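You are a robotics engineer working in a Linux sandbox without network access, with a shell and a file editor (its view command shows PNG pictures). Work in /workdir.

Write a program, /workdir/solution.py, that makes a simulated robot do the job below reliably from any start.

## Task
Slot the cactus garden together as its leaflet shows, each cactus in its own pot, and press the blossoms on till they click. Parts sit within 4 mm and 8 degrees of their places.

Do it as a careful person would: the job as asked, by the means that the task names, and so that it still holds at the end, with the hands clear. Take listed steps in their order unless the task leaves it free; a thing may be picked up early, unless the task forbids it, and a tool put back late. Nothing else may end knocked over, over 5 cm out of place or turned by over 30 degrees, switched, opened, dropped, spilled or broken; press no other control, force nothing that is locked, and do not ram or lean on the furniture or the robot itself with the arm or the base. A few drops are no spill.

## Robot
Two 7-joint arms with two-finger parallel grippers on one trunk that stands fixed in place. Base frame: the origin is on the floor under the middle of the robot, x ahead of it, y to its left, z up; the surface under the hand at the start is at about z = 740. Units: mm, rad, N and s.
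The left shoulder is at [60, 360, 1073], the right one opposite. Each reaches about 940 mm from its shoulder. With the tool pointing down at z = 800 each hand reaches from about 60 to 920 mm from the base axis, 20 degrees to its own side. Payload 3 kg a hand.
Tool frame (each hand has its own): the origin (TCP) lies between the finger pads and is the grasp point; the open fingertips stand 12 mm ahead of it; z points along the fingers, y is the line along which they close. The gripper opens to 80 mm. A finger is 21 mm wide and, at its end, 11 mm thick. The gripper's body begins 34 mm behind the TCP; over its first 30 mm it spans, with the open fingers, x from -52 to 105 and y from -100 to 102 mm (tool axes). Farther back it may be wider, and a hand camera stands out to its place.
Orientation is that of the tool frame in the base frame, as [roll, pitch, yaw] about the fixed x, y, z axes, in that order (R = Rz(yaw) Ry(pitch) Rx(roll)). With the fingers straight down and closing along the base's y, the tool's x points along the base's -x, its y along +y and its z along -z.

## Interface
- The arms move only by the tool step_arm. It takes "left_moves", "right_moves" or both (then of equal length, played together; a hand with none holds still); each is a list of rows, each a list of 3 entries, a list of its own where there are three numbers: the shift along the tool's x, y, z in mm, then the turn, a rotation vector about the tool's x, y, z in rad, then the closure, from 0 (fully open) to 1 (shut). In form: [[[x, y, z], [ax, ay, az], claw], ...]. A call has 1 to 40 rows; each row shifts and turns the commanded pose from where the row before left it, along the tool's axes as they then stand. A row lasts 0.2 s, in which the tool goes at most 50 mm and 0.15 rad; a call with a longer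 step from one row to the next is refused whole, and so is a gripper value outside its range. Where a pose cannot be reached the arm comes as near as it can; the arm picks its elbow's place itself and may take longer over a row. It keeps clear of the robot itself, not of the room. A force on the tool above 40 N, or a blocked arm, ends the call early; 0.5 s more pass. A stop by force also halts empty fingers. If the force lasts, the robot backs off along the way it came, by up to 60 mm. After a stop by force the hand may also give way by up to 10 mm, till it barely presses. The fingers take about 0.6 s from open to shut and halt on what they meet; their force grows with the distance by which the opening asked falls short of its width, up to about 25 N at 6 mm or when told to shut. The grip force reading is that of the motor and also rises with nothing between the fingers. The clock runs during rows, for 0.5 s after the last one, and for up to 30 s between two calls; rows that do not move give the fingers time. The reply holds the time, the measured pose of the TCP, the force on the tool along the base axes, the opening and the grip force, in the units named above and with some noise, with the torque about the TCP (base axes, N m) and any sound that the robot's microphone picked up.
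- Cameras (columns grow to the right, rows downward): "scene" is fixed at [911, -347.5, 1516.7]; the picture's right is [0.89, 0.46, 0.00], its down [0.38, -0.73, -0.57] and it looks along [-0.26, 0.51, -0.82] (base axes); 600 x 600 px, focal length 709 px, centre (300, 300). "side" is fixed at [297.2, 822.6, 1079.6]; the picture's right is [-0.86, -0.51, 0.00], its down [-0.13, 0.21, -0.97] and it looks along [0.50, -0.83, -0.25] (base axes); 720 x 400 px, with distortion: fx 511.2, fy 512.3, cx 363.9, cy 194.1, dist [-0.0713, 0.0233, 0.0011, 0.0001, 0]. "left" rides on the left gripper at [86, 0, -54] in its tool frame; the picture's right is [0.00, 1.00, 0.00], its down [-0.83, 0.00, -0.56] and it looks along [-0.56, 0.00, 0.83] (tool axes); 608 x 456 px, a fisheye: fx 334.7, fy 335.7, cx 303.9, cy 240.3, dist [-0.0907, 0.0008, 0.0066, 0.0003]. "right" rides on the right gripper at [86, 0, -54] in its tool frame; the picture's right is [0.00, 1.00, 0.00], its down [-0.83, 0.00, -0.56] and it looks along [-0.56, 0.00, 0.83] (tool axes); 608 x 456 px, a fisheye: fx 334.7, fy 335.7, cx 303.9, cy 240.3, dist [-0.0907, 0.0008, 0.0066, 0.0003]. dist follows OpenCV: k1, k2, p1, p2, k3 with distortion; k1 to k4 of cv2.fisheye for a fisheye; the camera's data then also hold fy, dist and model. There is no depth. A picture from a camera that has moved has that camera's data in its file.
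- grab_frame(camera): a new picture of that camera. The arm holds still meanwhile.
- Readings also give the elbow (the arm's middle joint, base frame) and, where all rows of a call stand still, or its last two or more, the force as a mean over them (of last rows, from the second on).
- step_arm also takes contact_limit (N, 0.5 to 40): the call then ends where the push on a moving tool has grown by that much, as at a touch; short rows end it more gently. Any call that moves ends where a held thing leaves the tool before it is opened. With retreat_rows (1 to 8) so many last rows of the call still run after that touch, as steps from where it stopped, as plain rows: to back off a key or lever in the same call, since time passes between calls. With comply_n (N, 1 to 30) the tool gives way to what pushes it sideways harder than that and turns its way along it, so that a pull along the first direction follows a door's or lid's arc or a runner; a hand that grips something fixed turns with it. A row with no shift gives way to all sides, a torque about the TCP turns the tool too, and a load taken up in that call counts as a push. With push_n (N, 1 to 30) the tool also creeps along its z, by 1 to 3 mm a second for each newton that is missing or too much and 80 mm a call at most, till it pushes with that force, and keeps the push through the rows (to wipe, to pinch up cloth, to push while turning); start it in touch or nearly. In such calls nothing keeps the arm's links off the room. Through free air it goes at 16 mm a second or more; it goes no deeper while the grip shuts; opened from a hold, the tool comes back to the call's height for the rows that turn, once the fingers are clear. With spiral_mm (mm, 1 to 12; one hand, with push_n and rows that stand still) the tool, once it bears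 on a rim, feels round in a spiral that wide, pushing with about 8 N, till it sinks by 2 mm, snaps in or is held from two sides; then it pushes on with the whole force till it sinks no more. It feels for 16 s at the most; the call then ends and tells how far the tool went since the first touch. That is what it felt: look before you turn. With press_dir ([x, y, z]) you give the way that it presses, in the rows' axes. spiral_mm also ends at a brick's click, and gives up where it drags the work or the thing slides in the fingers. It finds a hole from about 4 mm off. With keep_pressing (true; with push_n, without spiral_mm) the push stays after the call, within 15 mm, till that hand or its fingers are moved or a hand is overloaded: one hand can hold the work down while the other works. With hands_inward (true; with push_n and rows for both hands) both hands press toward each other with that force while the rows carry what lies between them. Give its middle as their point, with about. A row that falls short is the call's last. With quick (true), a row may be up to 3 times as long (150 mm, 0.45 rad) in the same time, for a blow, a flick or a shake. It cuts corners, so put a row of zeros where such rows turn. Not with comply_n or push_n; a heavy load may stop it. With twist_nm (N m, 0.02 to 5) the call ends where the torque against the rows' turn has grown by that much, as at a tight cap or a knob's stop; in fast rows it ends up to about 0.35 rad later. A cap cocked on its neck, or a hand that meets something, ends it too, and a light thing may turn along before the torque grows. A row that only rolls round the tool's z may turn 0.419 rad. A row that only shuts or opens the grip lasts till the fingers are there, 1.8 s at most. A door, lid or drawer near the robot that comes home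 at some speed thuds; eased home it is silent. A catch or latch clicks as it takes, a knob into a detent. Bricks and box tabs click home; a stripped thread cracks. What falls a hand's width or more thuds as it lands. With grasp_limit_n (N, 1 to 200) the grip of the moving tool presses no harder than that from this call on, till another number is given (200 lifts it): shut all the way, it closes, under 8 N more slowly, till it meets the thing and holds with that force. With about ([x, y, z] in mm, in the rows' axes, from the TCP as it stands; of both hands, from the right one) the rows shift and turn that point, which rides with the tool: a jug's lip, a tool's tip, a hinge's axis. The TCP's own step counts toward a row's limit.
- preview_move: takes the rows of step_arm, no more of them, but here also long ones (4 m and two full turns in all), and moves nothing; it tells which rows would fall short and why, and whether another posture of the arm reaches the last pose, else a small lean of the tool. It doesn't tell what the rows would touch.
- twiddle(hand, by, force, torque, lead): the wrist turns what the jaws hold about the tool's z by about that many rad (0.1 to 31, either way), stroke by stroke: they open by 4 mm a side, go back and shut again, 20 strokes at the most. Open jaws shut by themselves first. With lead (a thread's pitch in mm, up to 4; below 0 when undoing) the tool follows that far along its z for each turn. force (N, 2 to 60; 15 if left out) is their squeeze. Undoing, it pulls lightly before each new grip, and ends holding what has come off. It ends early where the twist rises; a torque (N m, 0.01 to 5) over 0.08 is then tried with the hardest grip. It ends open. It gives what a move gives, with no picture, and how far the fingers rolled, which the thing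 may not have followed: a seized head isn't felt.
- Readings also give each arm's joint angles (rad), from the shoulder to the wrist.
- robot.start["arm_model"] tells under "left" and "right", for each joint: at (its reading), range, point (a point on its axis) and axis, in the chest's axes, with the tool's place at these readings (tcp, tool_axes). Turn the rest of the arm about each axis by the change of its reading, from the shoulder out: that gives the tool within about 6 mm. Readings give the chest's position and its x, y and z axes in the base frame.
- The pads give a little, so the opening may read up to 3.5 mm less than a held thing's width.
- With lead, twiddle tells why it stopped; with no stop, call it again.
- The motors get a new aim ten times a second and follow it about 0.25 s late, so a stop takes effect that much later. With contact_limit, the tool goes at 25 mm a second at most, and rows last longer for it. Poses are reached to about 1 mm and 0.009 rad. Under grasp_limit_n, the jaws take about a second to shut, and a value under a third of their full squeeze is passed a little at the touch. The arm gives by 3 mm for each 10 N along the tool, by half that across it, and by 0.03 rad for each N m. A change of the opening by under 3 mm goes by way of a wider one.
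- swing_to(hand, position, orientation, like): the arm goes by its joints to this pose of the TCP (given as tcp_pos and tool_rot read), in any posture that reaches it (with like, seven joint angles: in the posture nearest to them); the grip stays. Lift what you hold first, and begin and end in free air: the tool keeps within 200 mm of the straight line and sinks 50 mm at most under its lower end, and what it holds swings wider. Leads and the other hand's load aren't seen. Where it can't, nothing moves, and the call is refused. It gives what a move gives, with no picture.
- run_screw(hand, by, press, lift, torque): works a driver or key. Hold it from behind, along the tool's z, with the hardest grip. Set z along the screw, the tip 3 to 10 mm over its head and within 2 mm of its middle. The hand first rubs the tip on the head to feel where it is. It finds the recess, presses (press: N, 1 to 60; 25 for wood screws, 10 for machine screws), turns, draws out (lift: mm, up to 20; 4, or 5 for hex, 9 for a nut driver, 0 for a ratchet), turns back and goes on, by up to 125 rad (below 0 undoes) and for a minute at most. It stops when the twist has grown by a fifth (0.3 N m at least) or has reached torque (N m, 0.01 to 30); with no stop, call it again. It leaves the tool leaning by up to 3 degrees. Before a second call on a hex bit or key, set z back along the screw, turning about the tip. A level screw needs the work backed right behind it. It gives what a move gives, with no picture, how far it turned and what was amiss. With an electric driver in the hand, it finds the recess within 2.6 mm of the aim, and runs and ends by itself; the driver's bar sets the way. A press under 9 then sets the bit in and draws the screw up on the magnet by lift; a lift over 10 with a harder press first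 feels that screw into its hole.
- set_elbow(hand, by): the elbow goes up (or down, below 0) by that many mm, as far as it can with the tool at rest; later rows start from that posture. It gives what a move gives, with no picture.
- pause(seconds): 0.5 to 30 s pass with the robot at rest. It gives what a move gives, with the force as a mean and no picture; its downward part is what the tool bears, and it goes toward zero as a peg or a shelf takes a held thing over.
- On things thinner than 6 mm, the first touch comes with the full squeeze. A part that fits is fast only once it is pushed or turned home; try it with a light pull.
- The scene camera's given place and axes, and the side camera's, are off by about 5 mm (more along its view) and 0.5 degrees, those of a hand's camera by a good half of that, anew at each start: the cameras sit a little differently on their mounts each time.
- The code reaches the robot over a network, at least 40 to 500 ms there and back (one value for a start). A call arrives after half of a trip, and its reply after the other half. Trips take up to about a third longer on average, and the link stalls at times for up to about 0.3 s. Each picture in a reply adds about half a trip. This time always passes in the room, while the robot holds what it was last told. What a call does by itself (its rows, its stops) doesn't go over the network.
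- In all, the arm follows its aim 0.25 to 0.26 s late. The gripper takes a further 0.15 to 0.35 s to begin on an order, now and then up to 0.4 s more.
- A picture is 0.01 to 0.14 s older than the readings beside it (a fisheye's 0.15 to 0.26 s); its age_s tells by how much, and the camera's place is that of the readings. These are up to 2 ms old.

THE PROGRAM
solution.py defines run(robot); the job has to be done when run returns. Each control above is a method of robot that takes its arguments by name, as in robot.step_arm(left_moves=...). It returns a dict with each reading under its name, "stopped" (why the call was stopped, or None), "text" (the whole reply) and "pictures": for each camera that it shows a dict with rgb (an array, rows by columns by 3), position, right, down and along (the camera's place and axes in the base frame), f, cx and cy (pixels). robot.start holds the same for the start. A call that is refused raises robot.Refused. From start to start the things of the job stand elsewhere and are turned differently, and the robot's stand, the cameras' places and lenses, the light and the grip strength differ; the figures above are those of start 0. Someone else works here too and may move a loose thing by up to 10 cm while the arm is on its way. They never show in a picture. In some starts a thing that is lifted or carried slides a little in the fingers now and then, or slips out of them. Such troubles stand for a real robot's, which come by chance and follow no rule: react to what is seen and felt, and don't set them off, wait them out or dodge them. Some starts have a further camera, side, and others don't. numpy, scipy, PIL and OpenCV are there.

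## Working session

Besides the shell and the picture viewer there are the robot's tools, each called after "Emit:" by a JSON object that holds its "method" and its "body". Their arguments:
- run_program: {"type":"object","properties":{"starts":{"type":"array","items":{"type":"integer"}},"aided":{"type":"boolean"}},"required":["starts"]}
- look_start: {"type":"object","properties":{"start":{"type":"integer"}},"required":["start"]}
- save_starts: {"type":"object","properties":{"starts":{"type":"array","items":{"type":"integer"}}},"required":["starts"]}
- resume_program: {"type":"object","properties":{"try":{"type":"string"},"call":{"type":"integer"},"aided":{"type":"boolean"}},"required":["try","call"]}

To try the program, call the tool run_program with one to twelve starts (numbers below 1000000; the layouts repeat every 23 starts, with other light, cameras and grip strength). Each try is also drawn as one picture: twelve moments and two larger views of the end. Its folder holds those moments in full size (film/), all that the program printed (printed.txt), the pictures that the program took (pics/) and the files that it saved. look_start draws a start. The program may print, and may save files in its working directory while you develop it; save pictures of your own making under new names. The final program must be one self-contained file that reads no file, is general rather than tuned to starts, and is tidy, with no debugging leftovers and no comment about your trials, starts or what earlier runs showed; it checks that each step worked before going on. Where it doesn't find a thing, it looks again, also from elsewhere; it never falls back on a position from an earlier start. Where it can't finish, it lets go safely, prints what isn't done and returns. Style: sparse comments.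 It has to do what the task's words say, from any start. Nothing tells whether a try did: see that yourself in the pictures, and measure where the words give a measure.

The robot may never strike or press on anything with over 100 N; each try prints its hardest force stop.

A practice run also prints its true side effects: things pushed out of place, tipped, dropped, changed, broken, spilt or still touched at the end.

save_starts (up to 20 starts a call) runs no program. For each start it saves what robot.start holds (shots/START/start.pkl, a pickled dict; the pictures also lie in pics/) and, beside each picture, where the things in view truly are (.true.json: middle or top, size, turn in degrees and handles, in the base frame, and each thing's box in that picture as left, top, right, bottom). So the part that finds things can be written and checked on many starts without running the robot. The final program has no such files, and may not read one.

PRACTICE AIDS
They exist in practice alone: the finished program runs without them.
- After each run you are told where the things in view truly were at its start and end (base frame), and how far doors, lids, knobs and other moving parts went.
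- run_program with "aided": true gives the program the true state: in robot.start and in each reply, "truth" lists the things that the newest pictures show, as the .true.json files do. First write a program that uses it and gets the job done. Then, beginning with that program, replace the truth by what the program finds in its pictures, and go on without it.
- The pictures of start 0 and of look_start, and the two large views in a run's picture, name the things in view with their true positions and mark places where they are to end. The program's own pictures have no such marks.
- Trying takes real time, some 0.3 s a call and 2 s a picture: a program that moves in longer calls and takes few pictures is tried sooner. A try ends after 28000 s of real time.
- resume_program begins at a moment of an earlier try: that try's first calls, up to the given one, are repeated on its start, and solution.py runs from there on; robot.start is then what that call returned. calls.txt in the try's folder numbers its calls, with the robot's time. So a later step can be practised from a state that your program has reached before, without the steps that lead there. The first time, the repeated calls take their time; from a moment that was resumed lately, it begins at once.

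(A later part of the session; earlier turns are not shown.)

```bash
cd /workdir; cat src/d_arm.py src/e_cell.py
```

```text
# ---------------------------------------------------------------- the arms

DOWN = turn("y", 180)
UPPER_ARM, FOREARM, HAND = np.array([(82.5, 0, 316), (-82.5, 0, 384), (-88, 0, 207)])
SPARE = 10.0  # how much wider than a part the fingers open
FLAT_HELD = np.r_[2, 0.3, 2, np.radians([0.7, 2.5, 0.7])]
BULK_HELD = np.r_[2, 0.8, 2, np.radians([1.5, 2.5, 1.5])]


class Trouble(Exception):
    """Something went wrong that another attempt may mend."""


class Lost(Trouble):
    """Something went wrong for good."""


def raised(T, by):
    return shift(z=by) @ T


def camera_pose(data):
    T = shift(*data["position"])
    T[:3, :3] = Rotation.from_matrix(np.column_stack([data["right"], data["down"], data["along"]])).as_matrix()
    return T


def distance_to_boxes(points, boxes):
    if not len(points):
        return 100.0
    points = np.ascontiguousarray(points.T)
    outside = np.maximum(boxes[:, 0, :, None] - points, points - boxes[:, 1, :, None])
    deepest = outside.max(1).min()
    return deepest if deepest < 0 else np.sqrt((np.maximum(outside, 0) ** 2).sum(1).min())


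def straight(A, B, step, turn_step=0.13):
    """Poses along the straight way from A to B."""
    d = between(A, B)
    n = int(max(np.linalg.norm(d[:3]) / step, np.linalg.norm(d[3:]) / turn_step)) + 1
    return [A @ twist(d * (i + 1) / n) for i in range(n)]


def spin(axis, angles):
    """Rotation matrices about y (1) or z (2)."""
    R, i, j = np.zeros(np.shape(angles) + (3, 3)), (axis + 1) % 3, (axis + 2) % 3
    R[..., axis, axis], R[..., i, i], R[..., j, j] = 1, np.cos(angles), np.cos(angles)
    R[..., j, i], R[..., i, j] = np.sin(angles), -np.sin(angles)
    return R


class Joints:
    """An arm's kinematics. Angles count as in the left arm; times mirror they are this arm's readings."""

    def __init__(self, start, side):
        model = start["arm_model"][side]
        self.root = shift(*start["chest position"])
        self.root[:3, :3] = np.transpose(start["chest axes"])
        self.root = self.root @ shift(*model["point"][0])
        self.mirror = np.ones(7) if side == "left" else np.array([-1, 1, -1, 1, -1, 1, -1])
        self.limits, self.known = np.sort(np.transpose(model["range"]) * self.mirror, 0), {}
        self.limits[0, 3] = 0.65  # the arm is nearly straight there

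    def frames(self, q):
        """The elbow, the wrist and the tool's pose."""
        R = self.root[:3, :3] @ spin(2, -q[0]) @ spin(1, q[1]) @ spin(2, -q[2])
        elbow = self.root[:3, 3] + R @ UPPER_ARM
        R = R @ spin(1, q[3])
        wrist = elbow + R @ FOREARM
        R = R @ spin(2, -q[4]) @ spin(1, q[5])
        T = shift(*wrist + R @ HAND)
        T[:3, :3] = R @ spin(2, -q[6])
        return elbow, wrist, T

    def margin(self, q):
        return np.degrees(np.minimum(q - self.limits[0], self.limits[1] - q).min(-1))

    def solutions(self, T):
        """Joint angles that give the pose, for many angles of the last joint."""
        q7 = np.tile(np.linspace(*self.limits[:, 6], 200), 2)
        R = T[:3, :3] @ spin(2, q7)
        reach = T[:3, 3] @ R - HAND
        a, b = np.linalg.norm(UPPER_ARM), np.linalg.norm(FOREARM)
        with np.errstate(invalid="ignore"):
            q4 = np.arccos(((reach ** 2).sum(1) - a * a - b * b) / (2 * a * b)) + np.arccos(UPPER_ARM @ FOREARM / a / b)
            span = UPPER_ARM @ spin(1, q4) + FOREARM
            q5 = np.arcsin(reach[:, 1] / span[:, 0])
        q5[200:] = np.copysign(np.pi, q5[200:]) - q5[200:]
        q6 = np.arctan2(span[:, 0] * np.cos(q5), span[:, 2]) - np.arctan2(reach[:, 0], reach[:, 2])
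        R = R @ spin(1, -q6) @ spin(2, q5) @ spin(1, -q4)
        side = -np.sign(R[:, 2, 0])
        q1, q3 = -np.arctan2(side * R[:, 1, 2], side * R[:, 0, 2]), np.arctan(R[:, 2, 1] / R[:, 2, 0])
        return np.c_[q1, side * np.arccos(R[:, 2, 2].clip(-1, 1)), q3, q4, q5, q6, q7]

    def posture(self, T):
        """The angles for the pose with the elbow high and the joints far from their stops, or None."""
        key = T.round(2).tobytes()
            q = self.solutions(inv(self.root) @ T)
            q = q[(self.margin(q) > 2) & (np.abs(q[:, 2]) < 1.2)]
            cost = q[:, 2] ** 2 + (q[:, 4] / 2) ** 2 + 10 / np.minimum(self.margin(q), 30)
            self.known[key] = q[cost.argmin()] if len(q) else None

    def spheres(self, q):
        """Centres and radii that enclose the arm from the elbow on."""
        elbow, wrist, T = self.frames(q)
        hand = np.array([(0, y, -85, 58) for y in (-60, -20, 20, 60)] + [(0, 80, -55, 42), (0, -80, -55, 42)] + [
            (90, 0, -66, 32), (0, 45, -12, 30), (0, -45, -12, 30), (0, 0, -135, 62), (0, 0, -210, 75)])
        return np.vstack([np.c_[act(T, hand[:, :3]), hand[:, 3]], np.c_[np.linspace(wrist, elbow, 7), np.full(7, 75)]])


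class Arm:
    def __init__(self, robot, side):
        self.robot, self.side, self.sign = robot, side, 1 if side == "left" else -1
        self.reply, self.joints = robot.start, Joints(robot.start, side)
        self.shoulder = self.joints.root[:3, 3]
        self.opening, self.held, self.slip = self.width, None, Link(np.eye(4), spread(1, 1))
        self.shunned = []  # poses at which something went wrong
        self.arrive(self.reading)
        first = robot.start["pictures"][side]
        self.mount = Link(inv(self.pose) @ camera_pose(first), spread(3, 0.5))
        self.white = white_point(first["rgb"])

    @property
    def pose(self):
        return self.link.pose

    @property
    def chain(self):
        return [self.link, self.slip]

    @property
    def reading(self):
        T = shift(*self.reply[self.side + "_tcp_pos"])
        T[:3, :3] = Rotation.from_euler("xyz", self.reply[self.side + "_tool_rot"]).as_matrix()
        return T

    @property
    def angles(self):
        return self.joints.mirror * self.reply[self.side + "_joint angles"]

    @property
    def width(self):
        return self.reply[self.side + "_gripper_width"]

    @property
    def force(self):
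        return np.array(self.reply[self.side + "_force"])

    @property
    def boxes(self):
        """What of the hand blocks a camera's sight; the bracket doesn't."""
        return hand_boxes(self.width)[:-1]

    def arrive(self, pose):
        self.link = Link(pose, spread(0.5, 0.15))

    def slack(self, T):
        """Degrees left to the nearest stop of a joint, or 0 out of reach."""
        q = self.joints.posture(T)
        return 0 if q is None else self.joints.margin(q)

    def spheres(self, T=None, q=None):
        """Spheres round the arm and what it holds, as it stands or with the hand at T."""
        q = self.angles if T is None else self.joints.posture(T) if q is None else q
        if not self.held:
            return self.joints.spheres(q)
        load = act((self.pose if T is None else T) @ inv(self.pose) @ self.held.pose, self.held.shape.hull[::10])
        return np.vstack([self.joints.spheres(q), np.c_[load, np.zeros(len(load))]])

    def rows(self, poses):
        closure = float(np.clip(1 - self.opening / 80, 0, 1))
        steps = [between(A, B) for A, B in zip([self.pose] + poses, poses)]
        return {self.side + "_moves": [[d[:3].tolist(), d[3:].tolist(), closure] for d in steps]}

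    def reaches(self, target):
        return "fall short" not in self.robot.preview_move(**self.rows(straight(self.pose, target, 15)))["text"]

    def run(self, poses, **options):
        """Plays the poses as rows. Returns whether the hand got to the last one."""
        for first in range(0, len(poses), 40):
            batch, start = poses[first:first + 40], self.pose
            self.reply = self.robot.step_arm(**self.rows(batch), **options)
            if self.reply["stopped"] or "out of reach" in self.reply["text"]:
                on_line = "on the row's line" in (self.reply["stopped"] or "")
                way = [T for A, B in zip([start] + batch, batch) for T in straight(A, B, 0.3)]
                nearest = min(way, key=lambda T: np.linalg.norm((T - self.reading)[:3, 3]))
                self.arrive(nearest if on_line else self.reading)
                self.check_hold()
                return False
            self.settle(batch[-1], gap(start, batch[-1])[0])
            self.check_hold()
        return True

    def check_hold(self):
        """Notes a click of the held part; raises Trouble if the fingers have lost it."""
        part = self.held
        if not part:
            return
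        part.clicked |= "snap" in self.reply["text"] or "click" in self.reply["text"]
        if self.width < 0.6 * part.shape.size.min():
            self.held, part.missing, part.strayed = None, True, True
            part.put(part.pose)
            raise Trouble("the %s has slipped out of the hand" % part.name)

    def settle(self, target, distance):
        """After a short move the commanded pose is more exact than the reading."""
        off, angle = gap(target, self.reading)
        trust = 0.3 * min(1, distance / 80) if off < 4 and angle < 1.2 else 0.6
        self.arrive(target @ twist(trust * between(target, self.reading)))

    def move(self, target, step=30, **options):
        pause = [] if "contact_limit" in options else [target] * 2
        return self.run(straight(self.pose, target, step) + pause, **options)

    def swing(self, target):
        """Goes there by the joints. Returns False if the robot won't."""
        try:
            self.reply = self.robot.swing_to(
                hand=self.side, position=target[:3, 3].tolist(),
                orientation=Rotation.from_matrix(target[:3, :3]).as_euler("xyz").tolist(),
                like=(self.joints.posture(target) * self.joints.mirror).tolist())
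        except self.robot.Refused as e:
            log("refused", str(e)[:60], self.side, target[:3, 3], self.pose[:3, 3], *DEBUG_APART(self, target))
            return False
        if self.reply["stopped"]:
            self.arrive(self.reading)
            self.check_hold()
            raise Trouble("the %s hand was stopped on its way: %s" % (self.side, self.reply["stopped"]))
        self.settle(target, 100)
        self.check_hold()
        if np.abs(self.angles - self.joints.posture(target)).max() > 0.2 or gap(target, self.reading)[0] > 3.5: log("SWING", self.angles - self.joints.posture(target), gap(target, self.reading))
        return True

    def grip(self, opening):
        self.opening = opening
        self.run([self.pose])

    def close_on(self, part, width):
        """Shuts the fingers; opens them again and returns False unless they stop on the part."""
        self.grip(0)
        log(" width", self.width, width, self.force)
        least = min(width, part.shape.size[0]) if part.shape.guise else width
        gripped = least - 3.7 < self.width < width + 3
        if not gripped:
            self.grip(min(width + SPARE, 80))
        return gripped

    def hold(self, part, pose):
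        self.held, self.slip = part, Link(np.eye(4), FLAT_HELD if self.width < 8 else BULK_HELD)
        part.put(pose, carrier=self)


# ---------------------------------------------------------------- the workplace

TABLE = 740.0
STANDING = np.r_[6, 6, 0.4, np.radians([0.3, 0.3, 6])]
LEANING = np.r_[6, 6, 0.6, np.radians([0.5, 3, 6])]
AT_REST = np.r_[2.5, 2.5, 0.4, np.radians([0.2, 0.2, 2])]
PLAY = np.r_[0.8, 0.8, 0.3, np.radians([0.5, 1.5, 1.5])]
BLOCKS = {"pegged rack": (170, 116, 22), "broad rack": (210, 80, 22), "fence block": (36, 230, 16)}
RACKS = {"fence": "fence block", "broad": "broad rack", "sign": "broad rack", "pegged": "pegged rack", "blossom": "pegged rack"}
CACTI = {"round": "blue", "tall": "orange", "paddle": "cream"}


class Space:
    """Distances from the things on the table."""

    def __init__(self, things, table):
        self.points, self.table, self.cells = np.vstack([act(t.pose, t.shape.hull) for t in things]), table, {}

    def room(self, T, boxes, most=30):
        low, high = boxes[:, 0].min(0) - most, boxes[:, 1].max(0) + most
        lowest = (boxes * T[2, :3]).min(1).sum(1).min() + T[2, 3]
        reach = T[:2, 3] + (np.sort(np.stack([low, high], -1) * T[:2, :3, None]).sum(1)).T
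        key = (*np.floor(reach[0] / 40), *np.ceil(reach[1] / 40), np.floor((lowest - most) / 10))
        if key not in self.cells:
            inside = (self.points > np.r_[key[:2], key[4] / 4] * 40) & (self.points < np.r_[key[2:4], np.inf] * 40)
            self.cells[key] = self.points[inside.all(1)].T.copy()
        local = T[:3, :3].T @ (self.cells[key] - T[:3, 3:])
        near = local[:, ((local > low[:, None]) & (local < high[:, None])).all(0)]
        return min(distance_to_boxes(near.T, boxes), lowest - self.table, most)

    def hand_room(self, T, opening, most=30):
        return self.room(T, CORES, self.room(T, hand_boxes(opening), most) + BULGE) - BULGE


def apart(a, b):
    return (np.linalg.norm(a[:, None, :3] - b[:, :3], axis=2) - a[:, None, 3] - b[:, 3]).min()


class Cell:
    """Both arms and what is known of the things round them."""

    def __init__(self, robot):
        self.robot = robot
        self.arms = [Arm(robot, "left"), Arm(robot, "right")]
        self.things, self.table, self.wall = {}, TABLE, shift(2000)
        self.blind = []  # camera places from which something was not to be seen

    @property
    def scene(self):
        return list(self.things.values())

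    def other(self, arm):
        return self.arms[arm is self.arms[0]]

    def space(self, *without):
        return Space([t for t in self.scene if t not in without and t.carrier not in self.arms], self.table)

    def wall_room(self, spheres):
        """An arm's distance from the wall and, for its wrist and forearm, from the leaflets."""
        wrist = spheres[spheres[:, 3] > 70, :3]
        sheets = [distance_to_boxes(act(inv(t.pose), wrist), t.shape.boxes) - 55 for t in self.scene if t.name == "leaflet"]
        return min(sheets + [-(act(inv(self.wall), spheres[:, :3])[:, 0] + spheres[:, 3]).max()])

    def rests(self, arm, poses=()):
        """Places for the idle hand before its own shoulder; first those clear of the other hand at the poses."""
        other = self.other(arm)
        spheres = np.vstack([other.spheres()] + [other.spheres(T) for T in poses if other.slack(T)])
        places = [shift(*arm.shoulder) @ turn("z", angle * arm.sign) @ shift(out, 0, up) @ DOWN
                  for out, up in ((370, -60), (290, -120), (400, 150)) for angle in (10, 0, -10, -20, -30, -40, -50)]
        places = [T for T in places if arm.slack(T)]
        return sorted(places, key=lambda T: -min(apart(arm.spheres(T), spheres), 1.5 * self.wall_room(arm.spheres(T)), 90))

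    def picture(self, arm, data=None):
        data = data or self.robot.grab_frame(camera=arm.side)["pictures"][arm.side]
        return Picture(data, [arm.link, arm.mount], arm.white, [(a.pose, a.boxes) for a in self.arms])

    def view(self, arm, target, azimuth, elevation, distance):
        """The hand's pose whose camera looks at the target from that direction."""
        camera = (shift(*target) @ turn("z", azimuth) @ turn("y", 90 + elevation) @ turn("z", 90)
                  @ shift(z=-distance))
        return camera @ inv(arm.mount.pose)

    def routes(self, arm, goal):
        """Yields lists of poses that lead to the goal clear of the things and the other arm, low ones first."""
        space, spheres = self.space(), self.other(arm).spheres()
        start, joints, checked = arm.pose, arm.joints, {}
        grip = inv(start) @ arm.held.pose if arm.held else None
        error = start - joints.frames(arm.angles)[2]

        def margins(q, T):
            room, own = space.hand_room(T, arm.width), arm.spheres(T, q)
            if arm.held:
                room = min(room, space.room(raised(T @ grip, -10), arm.held.shape.boxes))
            return np.array([room, apart(own, spheres), self.wall_room(own)])

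        def clear(A, B):
            a, b = arm.angles if A is start else joints.posture(A), joints.posture(B)
            if a is None or b is None:
                return False
            n = int(gap(A, B)[0] / 10 + np.abs(b - a).max() / 0.06) + 1
            for f in np.random.default_rng(0).permutation(n) / n + 1 / n:
                q = a + f * (b - a)
                T = joints.frames(q)[2] + (A is start) * (1 - f) * error
                eased = [least + 0.15 * np.linalg.norm(T[:2, 3] - place) for place, least in tight]
                if (T[2, 3] < min(A[2, 3], B[2, 3]) - 40 or np.linalg.norm((T - A - f * (B - A))[:3, 3]) > 170
                        or (margins(q, T) < np.min(eased + [(15, 20, 30)], 0)).any()):
                    return False
            return True

        def in_stages(A, B):
            """The straight way with two stops, at which the hand is turned as the joints would turn it."""
            a, b = joints.posture(A), joints.posture(B)
            stops = [] if a is None or b is None else [(f, joints.frames(a + f * (b - a))[2]) for f in (1 / 3, 2 / 3)]
            return [A] + [shift(*(A + f * (B - A) - T)[:3, 3]) @ T for f, T in stops] + [B]

        if not arm.slack(goal):
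            return
        tight = [(T[:2, 3], margins(q, T) - 2) for q, T in ((arm.angles, start), (joints.posture(goal), goal))]
        options, rest = [[]], self.rests(arm)[0]
        for pull, height in itertools.product((0, 80, 180), range(820, 1120, 20)):
            if height > min(start[2, 3], goal[2, 3]) + 10:
                ends = [shift(*unit((arm.shoulder - T[:3, 3]) * (1, 1, 0)) * pull) @ raised(T, max(0, height - T[2, 3]))
                        for T in (start, goal)]
                options += [ends[1:], ends[:1], ends]
                if height > 1000:
                    options += [in_stages(*ends), [ends[0], rest, ends[1]]]
        for option in options:
            way = [start] + [T for T in option if min(gap(T, start)[0], gap(T, goal)[0]) > 5] + [goal]
            keys = [np.r_[A, B].tobytes() for A, B in zip(way, way[1:])]
            if all(checked[k] if k in checked else checked.setdefault(k, clear(A, B))
                   for k, A, B in zip(keys, way, way[1:])):
                yield way[1:]

    def travel(self, arm, goal):
        for skip in (0, 4, 12):
            way = next(itertools.islice(self.routes(arm, goal), skip, None), None)
            if way is None:
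                break
            if all(arm.swing(T) for T in way):
                return True
        return False

    def park(self, arm, poses=()):
        if not any(gap(arm.pose, T)[0] < 20 or self.travel(arm, T) for T in self.rests(arm, poses)[:5]):
            raise Trouble("the %s hand finds no way out" % arm.side)

    def look(self, arm, target, azimuth, elevation, distance):
        """A picture from about that direction, in a list that is empty if the arm can't get there."""
        T = self.view(arm, target, azimuth, elevation, distance)
        for _ in range(20):
            if arm.slack(T) < 8:
                T = shift(*unit((arm.shoulder - T[:3, 3]) * (1, 1, 0)) * 12) @ T
        T = raised(T, max(0, self.table + 175 - T[2, 3]))
        usable = arm.slack(T) >= 8 and min(self.space().hand_room(T, arm.width), self.wall_room(arm.spheres(T))) > 25
        return [self.picture(arm)] if usable and self.travel(arm, T) else []

    def overview(self, place, distance=320):
        """Pictures from a few sides, by the hands that are free."""
        pictures = []
        for arm in sorted(self.arms, key=lambda a: np.linalg.norm(a.shoulder - place)):
            if not arm.held and len(pictures) < 3:
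                self.park(self.other(arm), [shift(*place + 150 * Z) @ DOWN])
                for azimuth, elevation in ((-60, 55), (0, 70), (45, 50)):
                    pictures += self.look(arm, place, heading(self.things["base"].pose) + azimuth * arm.sign, elevation, distance)
        return pictures

    def fit(self, pictures, things, mounts=False):
        links = [t.carrier.slip if t.carrier in self.arms else t.link for t in things]
        hands = [p.chain[0] for p in pictures] + [t.carrier.link for t in things if t.carrier in self.arms]
        extra = list(dict.fromkeys(hands)) + [a.mount for a in self.arms if mounts]
        return refine(pictures, things, self.scene, links + extra)[:len(things)]

    def try_places(self, pictures, thing, places, sigma):
        """Fits the thing from each of the places, leaving it where it was; returns (quality, pose), the best first."""
        results, link, carrier = [], thing.link, thing.carrier
        scene = [t for t in self.scene if t is not thing] + [thing]
        for pose in places:
            thing.link, thing.carrier = Link(pose, sigma), None
            if thing.shape.size.max() > 150:
                align(pictures, [thing], scene, thing.link, sigma * (1.5, 1.5, 0.5, 0.1, 0.1, 0.4), 30)
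            align(pictures, [thing], scene, thing.link, sigma * 0.5)
            refine(pictures, [thing], scene, [thing.link], (3, 2))
            colour = colour_match(pictures, thing.shape, thing.pose[None])[0]
            results.append((np.sqrt(max(colour, 0) * agreement(pictures, [thing], scene)), thing.pose))
        thing.link, thing.carrier = link, carrier
        return sorted(results, key=lambda r: -r[0])

    def seek(self, pictures, thing, guesses, sigma, tilting=False):
        """Searches the pictures for the thing, from sets of random poses; returns (quality, pose), the best first."""
        shape, others = thing.shape, [t for t in self.scene if thing not in ancestors(t)]
        twins = [t for t in others if t.shape.colour == shape.colour]
        blanked = [picture.without(twins) for picture in pictures] if tilting else pictures
        hits = [hit for poses in guesses for hit in search(blanked, shape, poses, others, 4, tilting)]
        hits.sort(key=lambda hit: -hit[1])
        places = [T @ turn("z", angle) for T, score in hits[:8] for angle in {0, shape.guise}
                  if score > max(0.1, 0.6 * hits[0][1])]
        return [r for r in self.try_places(pictures, thing, places, sigma) if not taken(others, shape, r[1][None])]

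    def find(self, pictures, thing, centre, extent, height=0, sigma=STANDING):
        """Searches for a thing that stands round the centre and enters it where it's found."""
        centre = shift(*centre[:2, 3], self.table + height) @ turn("z", heading(centre))
        results = self.seek(pictures, thing, [scattered(centre, extent)], sigma)
        if not results or results[0][0] < 0.4: log("find", thing.name, [round(float(r[0]), 2) for r in results], results[0][1][:3, 3] if results else None)
        if not results or results[0][0] < 0.25:
            return False
        thing.put(results[0][1], sigma)
        self.things[thing.name] = thing
        return True
```

```bash
cd /workdir; cat src/f_survey.py src/g_jobs.py
```

```text
class Survey(Cell):
    # target (back, out), azimuth (outward), elevation, distance
    VIEWS = [((0, 40), -70, 55, 270), ((0, 0), -115, 62, 260), ((0, 40), 0, 78, 250),
             ((10, 110), -15, 38, 310), ((60, 200), 45, 58, 290), ((110, 270), 5, 72, 290),
             ((0, 120), 75, 45, 290)]

    def find_board(self):
        board = Thing("base", board_shape())
        pictures = [self.picture(a, self.robot.start["pictures"][a.side]) for a in self.arms]
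        for attempt in range(4):
            if self.find(pictures, board, shift(650), (280, 550), 0, np.r_[8, 8, 3, STANDING[3:]]):
                break
            pictures = []
            for arm in self.arms:
                arm.move(shift(480 + 40 * attempt, arm.sign * (330 - 50 * attempt), 1100) @ DOWN)
                pictures.append(self.picture(arm))
        else:
            raise Trouble("the garden base is not to be seen")
        if board.pose[:2, 0] @ board.pose[:2, 3] < 0:
            board.link.set(board.pose @ turn("z", 180))
        self.find_leaflets(pictures, board)
        return board, pictures

    def find_leaflets(self, pictures, board):
        """The garden's leaflet stands behind the base, in a row with another kit's and close to the wall."""
        along, up, lean = spaced(-200, 200, 16), spaced(20, 130, 8), turn("y", -60)
        edges = [np.vstack([lattice([d], along, [0]), lattice(up, [d - 210, 210 - d], [0])]) for d in (4, -5)]

        def best(centre, angles, backs, sides, neighbours=(0,), count=None):
            places = np.array([centre @ turn("z", a) @ shift(x, y) for a, x, y in lattice(angles, backs, sides)])
            scores = sum(brighter(pictures, edges[0][:count], edges[1][:count], places @ shift(y=y) @ lean)
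                         for y in neighbours)
            return scores.max(), places[scores.argmax()]

        own = shift(*board.pose[:2, 3], self.table + 4) @ turn("z", heading(board.pose))
        own = best(own, spaced(-8, 8, 0.7), spaced(110, 190, 2), [0], count=len(along))[1]
        own = best(own, [0], [0], spaced(-200, 200, 3))[1]
        rows = {y: best(own, spaced(-3, 3, 0.3), spaced(-6, 6, 2), (-3, 0, 3), (0, y)) for y in (-640, 640)}
        side = max(rows, key=lambda y: rows[y][0])
        own = rows[side][1]
        score, other = best(own, [0], [0], side + spaced(-60, 60, 3))
        log("leaflet", own[:3, 3], heading(own), other[:3, 3], score, [round(float(r[0]), 2) for r in rows.values()])
        self.wall = own @ shift(195)
        self.things["leaflet"] = Thing("leaflet", leaflet_shape(), own @ lean)
        self.things["other leaflet"] = Thing("leaflet", leaflet_shape(), other @ lean)
        self.things["other kit"] = Thing("other kit", neighbour_shape(), raised(other, -4))
        if score < 0.15:
            del self.things["other leaflet"], self.things["other kit"]

    def survey(self):
        (board, from_above), pictures = self.find_board(), []
        for arm in self.arms:
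            self.park(self.other(arm))
            for (back, out), azimuth, elevation, distance in self.VIEWS:
                target = act(board.pose, np.array([back, out * arm.sign, 16]))
                pictures += self.look(arm, target, heading(board.pose) + azimuth * arm.sign, elevation, distance)
        self.calibrate(pictures, board)
        self.find_leaflets(from_above + pictures, board)
        self.find_kit(pictures)
        self.fit(pictures, [t for t in self.scene if len(t.shape.edges)], mounts=True)
        self.table = board.pose[2, 3]
        for arm in self.arms:
            arm.mount.set(arm.mount.pose)
        for name, thing in self.things.items():
            rack = self.things.get(RACKS.get(name.split()[0])) if name not in BLOCKS else None
            thing.put(thing.pose, PLAY if rack else AT_REST, rack)
        return pictures

    def calibrate(self, pictures, board):
        """Finds how the cameras sit on the hands, from the base seen in many ways."""
        board.link.sigma = np.r_[10, 10, 2, np.radians([0.1, 0.1, 5])]
        board.link.set(shift(*board.pose[:2, 3], TABLE) @ turn("z", heading(board.pose)))
        for wide in (spread(6, 0.5), spread(2, 0.2)):
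            for picture in pictures:
                hand = picture.chain[0]
                hand.pose = hand.mean
                align([picture], [board], self.scene, hand, wide, 30)
            self.fit(pictures, [board], mounts=True)
        self.table = board.pose[2, 3]
        turned = self.try_places(pictures, board, [board.pose, board.pose @ turn("z", 180)], STANDING)
        board.link.set(turned[0][1], STANDING)

    def find_kit(self, pictures):
        def locate(name, shape, centre, extent, height=0, sigma=STANDING):
            thing = Thing(name, shape)
            for side in (0, 0.6, -0.6, None):
                if self.find(pictures, thing, centre, extent, height, sigma):
                    return thing.pose
                if side is not None:
                    pictures.extend(self.overview(act(centre, side * extent[1] * Y)))
            raise Lost("the %s is not to be found" % name)

        garden = self.things["base"].pose
        racks = {name: locate(name, block_shape(*size), garden, (190, 400)) for name, size in BLOCKS.items()}
        locate("fence", plate_shape("fence", "white", 10), racks["fence block"], (5, 5), 6, LEANING)
        for kind, cactus in itertools.product(("broad", "pegged"), CACTI):
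            name = kind + " " + cactus
            locate(name, plate_shape(name, cactus, 24), racks[kind + " rack"], (110, 60), 4, LEANING)
        locate("sign", plate_shape("sign", "yellow", 10), racks["broad rack"], (110, 60), 12, LEANING)
        for i in range(3):
            locate("blossom %d" % i, blossom_shape(), racks["pegged rack"], (90, 70), 22)
        for colour in POCKETS:
            locate(colour + " pot", pot_shape(colour), garden @ shift(50), (220, 450))


# ---------------------------------------------------------------- the leaflet's steps

ACROSS = np.outer([0, 0.6, -0.6, 1.2, -1.2, 0.3, -0.3, 0.9, -0.9, 1.7, -1.7], X)
AROUND = 1.3 * np.array([(0, 0, 0), (1, 0, 0), (-1, 0, 0), (0, 1, 0), (0, -1, 0),
                         (1, 1, 0), (-1, -1, 0), (1, -1, 0), (-1, 1, 0)])
TILTS = (0, 8, -8, 15, -15, 22, -22, 30, -30)
SLOT_DEPTH, POCKET_DEPTH, POT_DEPTH, PEG = 10.0, 6.0, 26.0, 8.0
SEATED = ((np.eye(4), 0),)


class Job:
    """One part to be put in one place.

    seat: its pose on the host when done, but for the turns that leave it alike; depth: how far it slides in;
    grasps: hand poses on the part, each with the width between the pads and a cost;
    endings: poses on the seat at which it may be let go, each with a cost;
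    stops: jobs that set the part down on the way, for a better grasp."""

    def __init__(self, part, host, seat, depth, grasps, turns=(0, 180), endings=SEATED):
        self.part, self.host, self.seat, self.depth = part, host, seat, depth
        self.grasps, self.turns, self.endings = grasps, turns, endings
        self.stops, self.slides, self.lead, self.clicks = [], 3, None, False
        self.tolerance = (3.2, 6.5)
        self.offsets = ACROSS if part.shape.mask is not None else AROUND


def grasps_on(part, height, width, yaws, tilts, cost=0.0):
    grasps = [(shift(z=height) @ turn("z", yaw) @ turn("y", tilt) @ DOWN, width, cost + abs(tilt) / 10)
              for yaw in yaws for tilt in tilts]
    return [g for g in grasps if distance_to_boxes(act(inv(g[0]), part.shape.hull), BODY) > 3]


def pot_grasps(yaws):
    """A pot may be gripped askew, near one end or just by its rim, if there's no room for better."""
    rim, grasps = border(octagon(*POT), 1), []
    for yaw, aside in lattice(yaws, (0, 9, -9)):
        skew, frame = abs((yaw + 45) % 90 - 45), turn("z", yaw) @ shift(aside)
        span = act(inv(frame), rim)
        span = span[np.abs(span[:, 0]) < 11, 1]
        frame = frame @ shift(y=(span.max() + span.min()) / 2)
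        for tilt, low in lattice(TILTS + (38, -38, 45, -45), (8, 4, -1)) if skew < 23 or not aside else ():
            cost = abs(tilt) / 10 + abs(aside) / 3 + min(skew, 20) / 6 + 0.65 * (8 - low)
            grasps.append((frame @ shift(z=POT[2] - low) @ turn("y", tilt) @ DOWN, np.ptp(span), cost))
    return grasps


def pot_touches():
    """Poses of the shut hand that press on the middle of a pot with an edge of the fingertips."""
    touches = []
    for yaw, tilt, roll in lattice(range(0, 360, 15), (0, 15, -15, 30, -30), (15, -15, 25, -25)):
        T = turn("z", yaw) @ turn("y", tilt) @ turn("x", roll) @ DOWN
        tips = act(T, lattice((-9, 9), (-9, 9), [12]))
        lowest = tips[tips[:, 2] < tips[:, 2].min() + 0.5].mean(0)
        touches.append((shift(*POT[2] * Z - lowest) @ T, 0, abs(tilt) / 15 + abs(roll) / 20))
    return touches


def pinches(part):
    """Ways of pinching a part from above, however it lies."""
    shape, grasps = part.shape, []
    frames = [turn("x", 90), turn("x", -90)] + [turn("z", a) for a in range(0, 360, shape.guise or 90)]
    for frame, angle in itertools.product(frames, range(0, 360, 10)):
        frame = frame @ turn("y", angle)
        slant = leaning(part.pose @ frame @ DOWN)
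        hull = act(inv(frame), shape.hull)
        for x in spaced(hull[:, 0].min() + 5, hull[:, 0].max() - 5, 6) if slant < 45 else ():
            band = hull[np.abs(hull[:, 0] - x) < 10.5]
            for depth in (3.5, 8, 13, 20):
                tips = band[:, 2].min() + depth
                gripped = band[band[:, 2] < tips]
                sides = gripped[:, 1].min(), gripped[:, 1].max()
                small, large = sorted((gripped[np.abs(gripped[:, 1] - side) < 1.2][:, ::2] for side in sides), key=len)
                touch, width = np.ptp(large, axis=0), sides[1] - sides[0]
                opposed = (np.abs(small.mean(0) - large.mean(0)) < touch / 2 + 2).all()
                if opposed and touch.max() > 5 and 0.8 * shape.size.min() < width < 73:
                    lever = abs(x - hull[:, 0].mean()) + abs(np.mean(sides) - hull[:, 1].mean())
                    cost = slant / 8 + 50 / touch.max() + 20 / depth + lever / 20 + abs(large[:, 0].mean() - x) / 2
                    grasps.append((frame @ shift(x, np.mean(sides), tips - 12), width, cost))
    return grasps


def brushes(part, pose, grasp, opening):
    """Whether the open hand would touch the part, standing at that pose, as it rises from the grasp."""
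    return any(distance_to_boxes(act(inv(raised(pose @ grasp, h)) @ pose, part.shape.hull), hand_boxes(opening)) < -1
               for h in (0, 6, 12, 24, 40))


def fence_job(things):
    part, seat = things["fence"], shift(SLOT_OFFSET, 0, BOARD[2] - SLOT_DEPTH)
    job = Job(part, things["base"], seat, SLOT_DEPTH, grasps_on(part, 43, PLY, (90, -90), TILTS))
    job.lead = shift(y=-98) @ turn("x", 2) @ shift(y=98)
    return job


def pot_job(things, colour):
    seat, foot = shift(0, POCKETS[colour], BOARD[2] - POCKET_DEPTH), POT_FOOT[1] / 2
    endings = SEATED + tuple((shift(y=side * foot) @ turn("x", -side * roll) @ shift(y=-side * foot), 2 + roll / 3)
                             for roll in (5, 9, 13) for side in (1, -1))
    job = Job(things[colour + " pot"], things["base"], seat, POCKET_DEPTH, pot_grasps((0, 180)), endings=endings)
    places = [np.sign(POCKETS[colour]) * y for y in (68, 82)] if POCKETS[colour] else (0, 14, -14)
    spots = [shift(-36, y, BOARD[2]) @ turn("z", a) for y in places for a in (0, 15, -15, 30, -30, 50, -50, 90)]
    grasps = pot_grasps(np.arange(0, 360, 7.5))
    job.stops = [Job(job.part, job.host, spot, 0, grasps) for spot in spots + [shift(94)]]
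    return job


def broad_job(things, cactus):
    part = things["broad " + cactus]
    grasps = [g for below, cost in ((24, 0), (16, 1.5), (9, 4))
              for g in grasps_on(part, part.shape.height - below, PLY, (90, -90), TILTS, cost)]
    return Job(part, things[CACTI[cactus] + " pot"], shift(z=POT[2] - POT_DEPTH), POT_DEPTH, grasps)


def pegged_job(things, cactus):
    part, broad = things["pegged " + cactus], things["broad " + cactus]
    grasps = [g for below, cost in ((15, 0), (9, 4))
              for g in grasps_on(part, part.shape.height - below, PLY, (90, -90), TILTS, cost)]
    endings = [(shift(z=early), early / 10) for early in (12, 15, 18, 21, 24)]
    return Job(part, broad, turn("z", 90), broad.shape.height, grasps, endings=endings)


def blossom_job(things, name, cactus):
    part, host = things[name], things["pegged " + cactus]
    grasps = grasps_on(part, 16, 22, range(30, 360, 60), TILTS) + grasps_on(part, 16, 25, range(0, 360, 60), TILTS, 2)
    job = Job(part, host, shift(z=host.shape.height - PEG) @ turn("z", 90), PEG, grasps, range(0, 360, 60))
    job.clicks = True
    return job


def sign_job(things):
    """With the cacti in place there's room only for a slanting hand that holds the sign by its ends."""
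    grasps = [(shift(z=height) @ turn("y", side * tilt) @ turn("z", yaw) @ DOWN, 66, 1.5 * (height - 27))
              for height, tilt, side, yaw in lattice((27, 28.5, 30), range(40, 66, 2), (1, -1), (0, 180))]
    seat, endings = shift(-SLOT_OFFSET, 0, BOARD[2] - SLOT_DEPTH), [(shift(z=early), early) for early in (0, 2, 4)]
    return Job(things["sign"], things["base"], seat, SLOT_DEPTH, grasps, endings=endings)


def leaflet_steps(things):
    return [[fence_job(things)], [pot_job(things, colour) for colour in POCKETS],
            [broad_job(things, cactus) for cactus in CACTI], [pegged_job(things, cactus) for cactus in CACTI],
            [blossom_job(things, "blossom %d" % i, cactus) for i, cactus in enumerate(CACTI)], [sign_job(things)]]


class Plan(collections.namedtuple("Plan", "cost job arm grasp width seat ending", defaults=(None, None))):
    @property
    def target(self):
        """The hand's pose as it lets go."""
        return self.job.host.pose @ self.seat @ self.ending @ self.grasp

    @property
    def entry(self):
        """How far the part slides in before it's let go."""
        return self.job.depth - self.ending[2, 3] * (self.ending[2, 2] == 1)


STOPPING, SLIDING, RELAYING = 8.0, 4.0, 40.0


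def release_opening(plan):
    return min(80, plan.width + 8 + 1.3 * leaning(plan.ending))


def rated(plans, rate, limit=np.inf, keep=1):
    """Adds rate(plan) to the plans' costs and returns the few cheapest."""
    best = []
    for plan in sorted(plans, key=lambda p: p.cost):
        if plan.cost >= limit:
            break
        plan = plan._replace(cost=plan.cost + rate(plan))
        if plan.cost < limit:
            best = sorted(best + [plan], key=lambda p: p.cost)[:keep]
            limit = best[-1].cost if len(best) == keep else limit
    return best


class Planner:
    """Chooses hand, grasp and way of letting go for one part.

    early: the part is a pot, and the fence has yet to be put in before it."""

    def __init__(self, cell, job, early=False):
        self.cell, self.job, self.part, self.rooms = cell, job, job.part, {}
        self.now = self.later = cell.space(job.part)
        if early:
            fence = fence_job(cell.things)
            staying = [t for t in cell.scene if t not in (job.part, fence.part) and t.carrier is not fence.host]
            self.later = Space(staying + [Thing("fence", fence.part.shape, fence.host.pose @ fence.seat)], cell.table)
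        arm = self.part.carrier
        self.held = [Plan(0, job, arm, inv(self.part.pose) @ arm.pose, arm.width + 1)] if arm in cell.arms else []
        self.ready = not job.stops or self.vacant(job, 2) and not (early and (self.held or self.part.strayed))

    def rating(self, space, arm, T, opening, rise):
        key = (space, T.round(2).tobytes(), opening)
        if key not in self.rooms:
            room = 12
            for h in (0, 15, 40):
                room = space.hand_room(raised(T, h), opening, room) if room > 0.5 else room
            self.rooms[key] = room
        room = self.rooms[key]
        slack = room > 0.5 and arm.slack(T) and min(arm.slack(T), arm.slack(raised(T, rise)))
        if not slack or self.cell.wall_room(arm.spheres(T)) < 15:
            return np.inf
        failures = sum(np.exp(-np.square(np.divide(gap(T, S), 12)).sum()) for S in arm.shunned)
        return 60 / room ** 2 + 8 / room + 100 / (min(slack, 25) + 3) - 4.6 + 8 * failures

    def picking(self, space, start):
        def rate(plan):
            if leaning(start) > 5 and brushes(self.part, start, plan.grasp, plan.width + SPARE):
                return np.inf
            return self.rating(space, plan.arm, start @ plan.grasp, plan.width + SPARE, 60)
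        return rate

    def placing(self, space):
        def rate(plan):
            if self.held and brushes(self.part, plan.target @ inv(plan.grasp), plan.grasp, release_opening(plan)):
                return np.inf
            return self.rating(space, plan.arm, plan.target, release_opening(plan), plan.job.depth + 25)
        return rate

    def taking(self, first):
        """Rates holds by the room that they leave to the other hand at its first hold."""
        giver = Space([Thing("hand", hand_shape(round(first.width + SPARE)), first.grasp)], -np.inf)

        def rate(plan):
            room = 15 * (plan.arm is not first.arm)
            for back in (0, 10, 25, 50):
                room = giver.hand_room(plan.grasp @ shift(z=-back), plan.width + SPARE, room) if room > 3 else 0
            return 60 / room - 4 if room > 3 else np.inf
        return rate

    def holds(self, job):
        return [Plan(cost, job, arm, grasp, width) for arm in self.cell.arms for grasp, width, cost in job.grasps]

    def endings(self, job, holds, extra=0):
        ways = [(job.seat @ turn("z", angle), ending, cost) for angle in job.turns for ending, cost in job.endings]
        return [hold._replace(cost=hold.cost + cost + extra, job=job, seat=seat, ending=ending)
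                for hold in holds for seat, ending, cost in ways]

    def vacant(self, job, room):
        """Whether a pot at the job's seat would keep that far from the other pots."""
        others = [t for t in self.cell.scene if t is not self.part and t.name.endswith("pot")]
        return Space(others, -np.inf).room(job.host.pose @ job.seat, self.part.shape.boxes) > room

    def direct(self):
        """The best plan that takes the part straight to its place, in a list that may be empty."""
        job = self.job
        if not self.ready:
            return []
        holds = self.held or rated(self.holds(job), self.picking(self.later, self.part.pose), keep=40)
        return rated(self.endings(job, holds), self.placing(self.later))

    def stops(self, holds, finals, limit, keep=1):
        """Plans for setting the pot down where it can be grasped anew for one of the finals."""
        job, options = self.job, []
        for stop in job.stops if holds else ():
            there = job.host.pose @ stop.seat
            onward = self.vacant(stop, 24) and rated(finals, self.picking(self.later, there), limit - STOPPING)
            options += self.endings(stop, holds, onward[0].cost + STOPPING) if onward else []
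        return rated(options, self.placing(self.now), limit, keep)

    def free_places(self):
        """Poses to which the pot can be slid in a straight line, within the stretch of table that's in use."""
        start, boxes, back = self.part.pose, self.part.shape.boxes, inv(self.cell.wall)
        floor = Space([t for t in self.cell.scene if t is not self.part], -np.inf)
        used, room = act(back, np.vstack([floor.points, start[:3, 3]]))[:, :2], floor.room(start, boxes)
        for angle in range(0, 360, 15):
            for far in range(5, 125, 5):
                there = shift(*turn("z", angle + heading(self.cell.wall))[:3, 0] * far) @ start
                place = (back @ there)[:2, 3]
                if (floor.room(there, boxes) < min(3, room + far / 20)
                        or (place < used.min(0)).any() or (place > np.minimum(used.max(0), (-100, np.inf))).any()):
                    break
                if far in (20, 35, 55, 80, 120):
                    yield there

    def slides(self, finals, limit):
        """The best plan for sliding the pot to where it's easier to grasp."""
        job, start, options = self.job, self.part.pose, []
        touches = rated(self.holds(Job(self.part, job.host, start, 0, pot_touches())), self.picking(self.now, start),
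                        limit - SLIDING - finals[0].cost, 50)
        staged = touches and self.stops([h for h in self.holds(job.stops[0]) if h.cost < 6], finals, limit - SLIDING, 600)
        staged = list({(p.arm, id(p.grasp)): p for p in staged[::-1]}.values())
        for there in self.free_places() if touches else ():
            onward = rated(finals, self.picking(self.later, there), limit - SLIDING)
            onward = rated(staged, self.picking(self.now, there), onward[0].cost if onward else limit - SLIDING) or onward
            slide = Job(self.part, job.host, inv(job.host.pose) @ there, 0, (), (0,))
            options += self.endings(slide, touches, onward[0].cost + SLIDING + gap(start, there)[0] / 100) if onward else []
        return rated(options, lambda plan: max(
            self.rating(self.now, plan.arm, T, 0, 50) for T in straight(start @ plan.grasp, plan.target, 25)), limit)

    def plan(self):
        """The direct plan or, where that's better, one that brings a pot to an easier place first; or None."""
        job, best = self.job, self.direct()
        finals = job.stops and rated(self.endings(job, self.holds(job)), self.placing(self.later), keep=60)
        if finals:
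            limit = best[0].cost if best else np.inf
            holds = self.held or rated(self.holds(job.stops[0]), self.picking(self.now, self.part.pose),
                                       limit - STOPPING - finals[0].cost, 30)
            best = self.stops(holds, finals, limit) or best
            if job.slides and not self.held and leaning(self.part.pose) < 3 and self.part.pose[2, 3] < self.cell.table + 3:
                best = self.slides(finals, min(best[0].cost if best else np.inf, 90)) or best
        return best[0] if best else None

    def relay(self, limit):
        """Plans for one hand to hold the part anyhow and for the other to take it over; None if they cost more."""
        job, start, limit, best = self.job, self.part.pose, limit - RELAYING, None
        if limit < 0:
            return None
        finals = rated(self.endings(job, self.holds(job)), self.placing(self.later), limit, 200)
        seconds = finals * self.ready
        if job.stops and finals:
            seconds += self.stops([h for h in self.holds(job.stops[0]) if h.cost < 4], finals, limit, 200)
        seconds = list({(p.arm, id(p.grasp)): p for p in sorted(seconds, key=lambda p: -p.cost)}.values())
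        lying = Job(self.part, job.host, inv(job.host.pose) @ start, 0, () if self.held else pinches(self.part), (0,))
        firsts = self.held or rated(self.endings(lying, self.holds(lying)), self.picking(self.now, start), limit, 500)
        for first in firsts:
            for second in rated(seconds, self.taking(first), limit - first.cost):
                best, limit = (first, second), first.cost + second.cost
        return best


@contextlib.contextmanager
def supposing(jobs):
    """Within this, the things stand as if the jobs were done."""
    homes = [(job.part, job.part.link, job.part.carrier) for job in jobs]
    for job in jobs:
        job.part.link, job.part.carrier = Link(job.seat, PLAY), job.host
    yield
    for part, link, carrier in homes:
        part.link, part.carrier = link, carrier


def easiest_order(cell, jobs):
    """The order of one step's jobs in which the parts are least in each other's way."""
    @functools.cache
    def cost(job, done):
        with supposing(done):
            return min([plan.cost for plan in Planner(cell, job).direct()] + [30])

    return min(itertools.permutations(jobs),
               key=lambda order: sum(cost(job, frozenset(order[:i])) ** 2 for i, job in enumerate(order)))
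```

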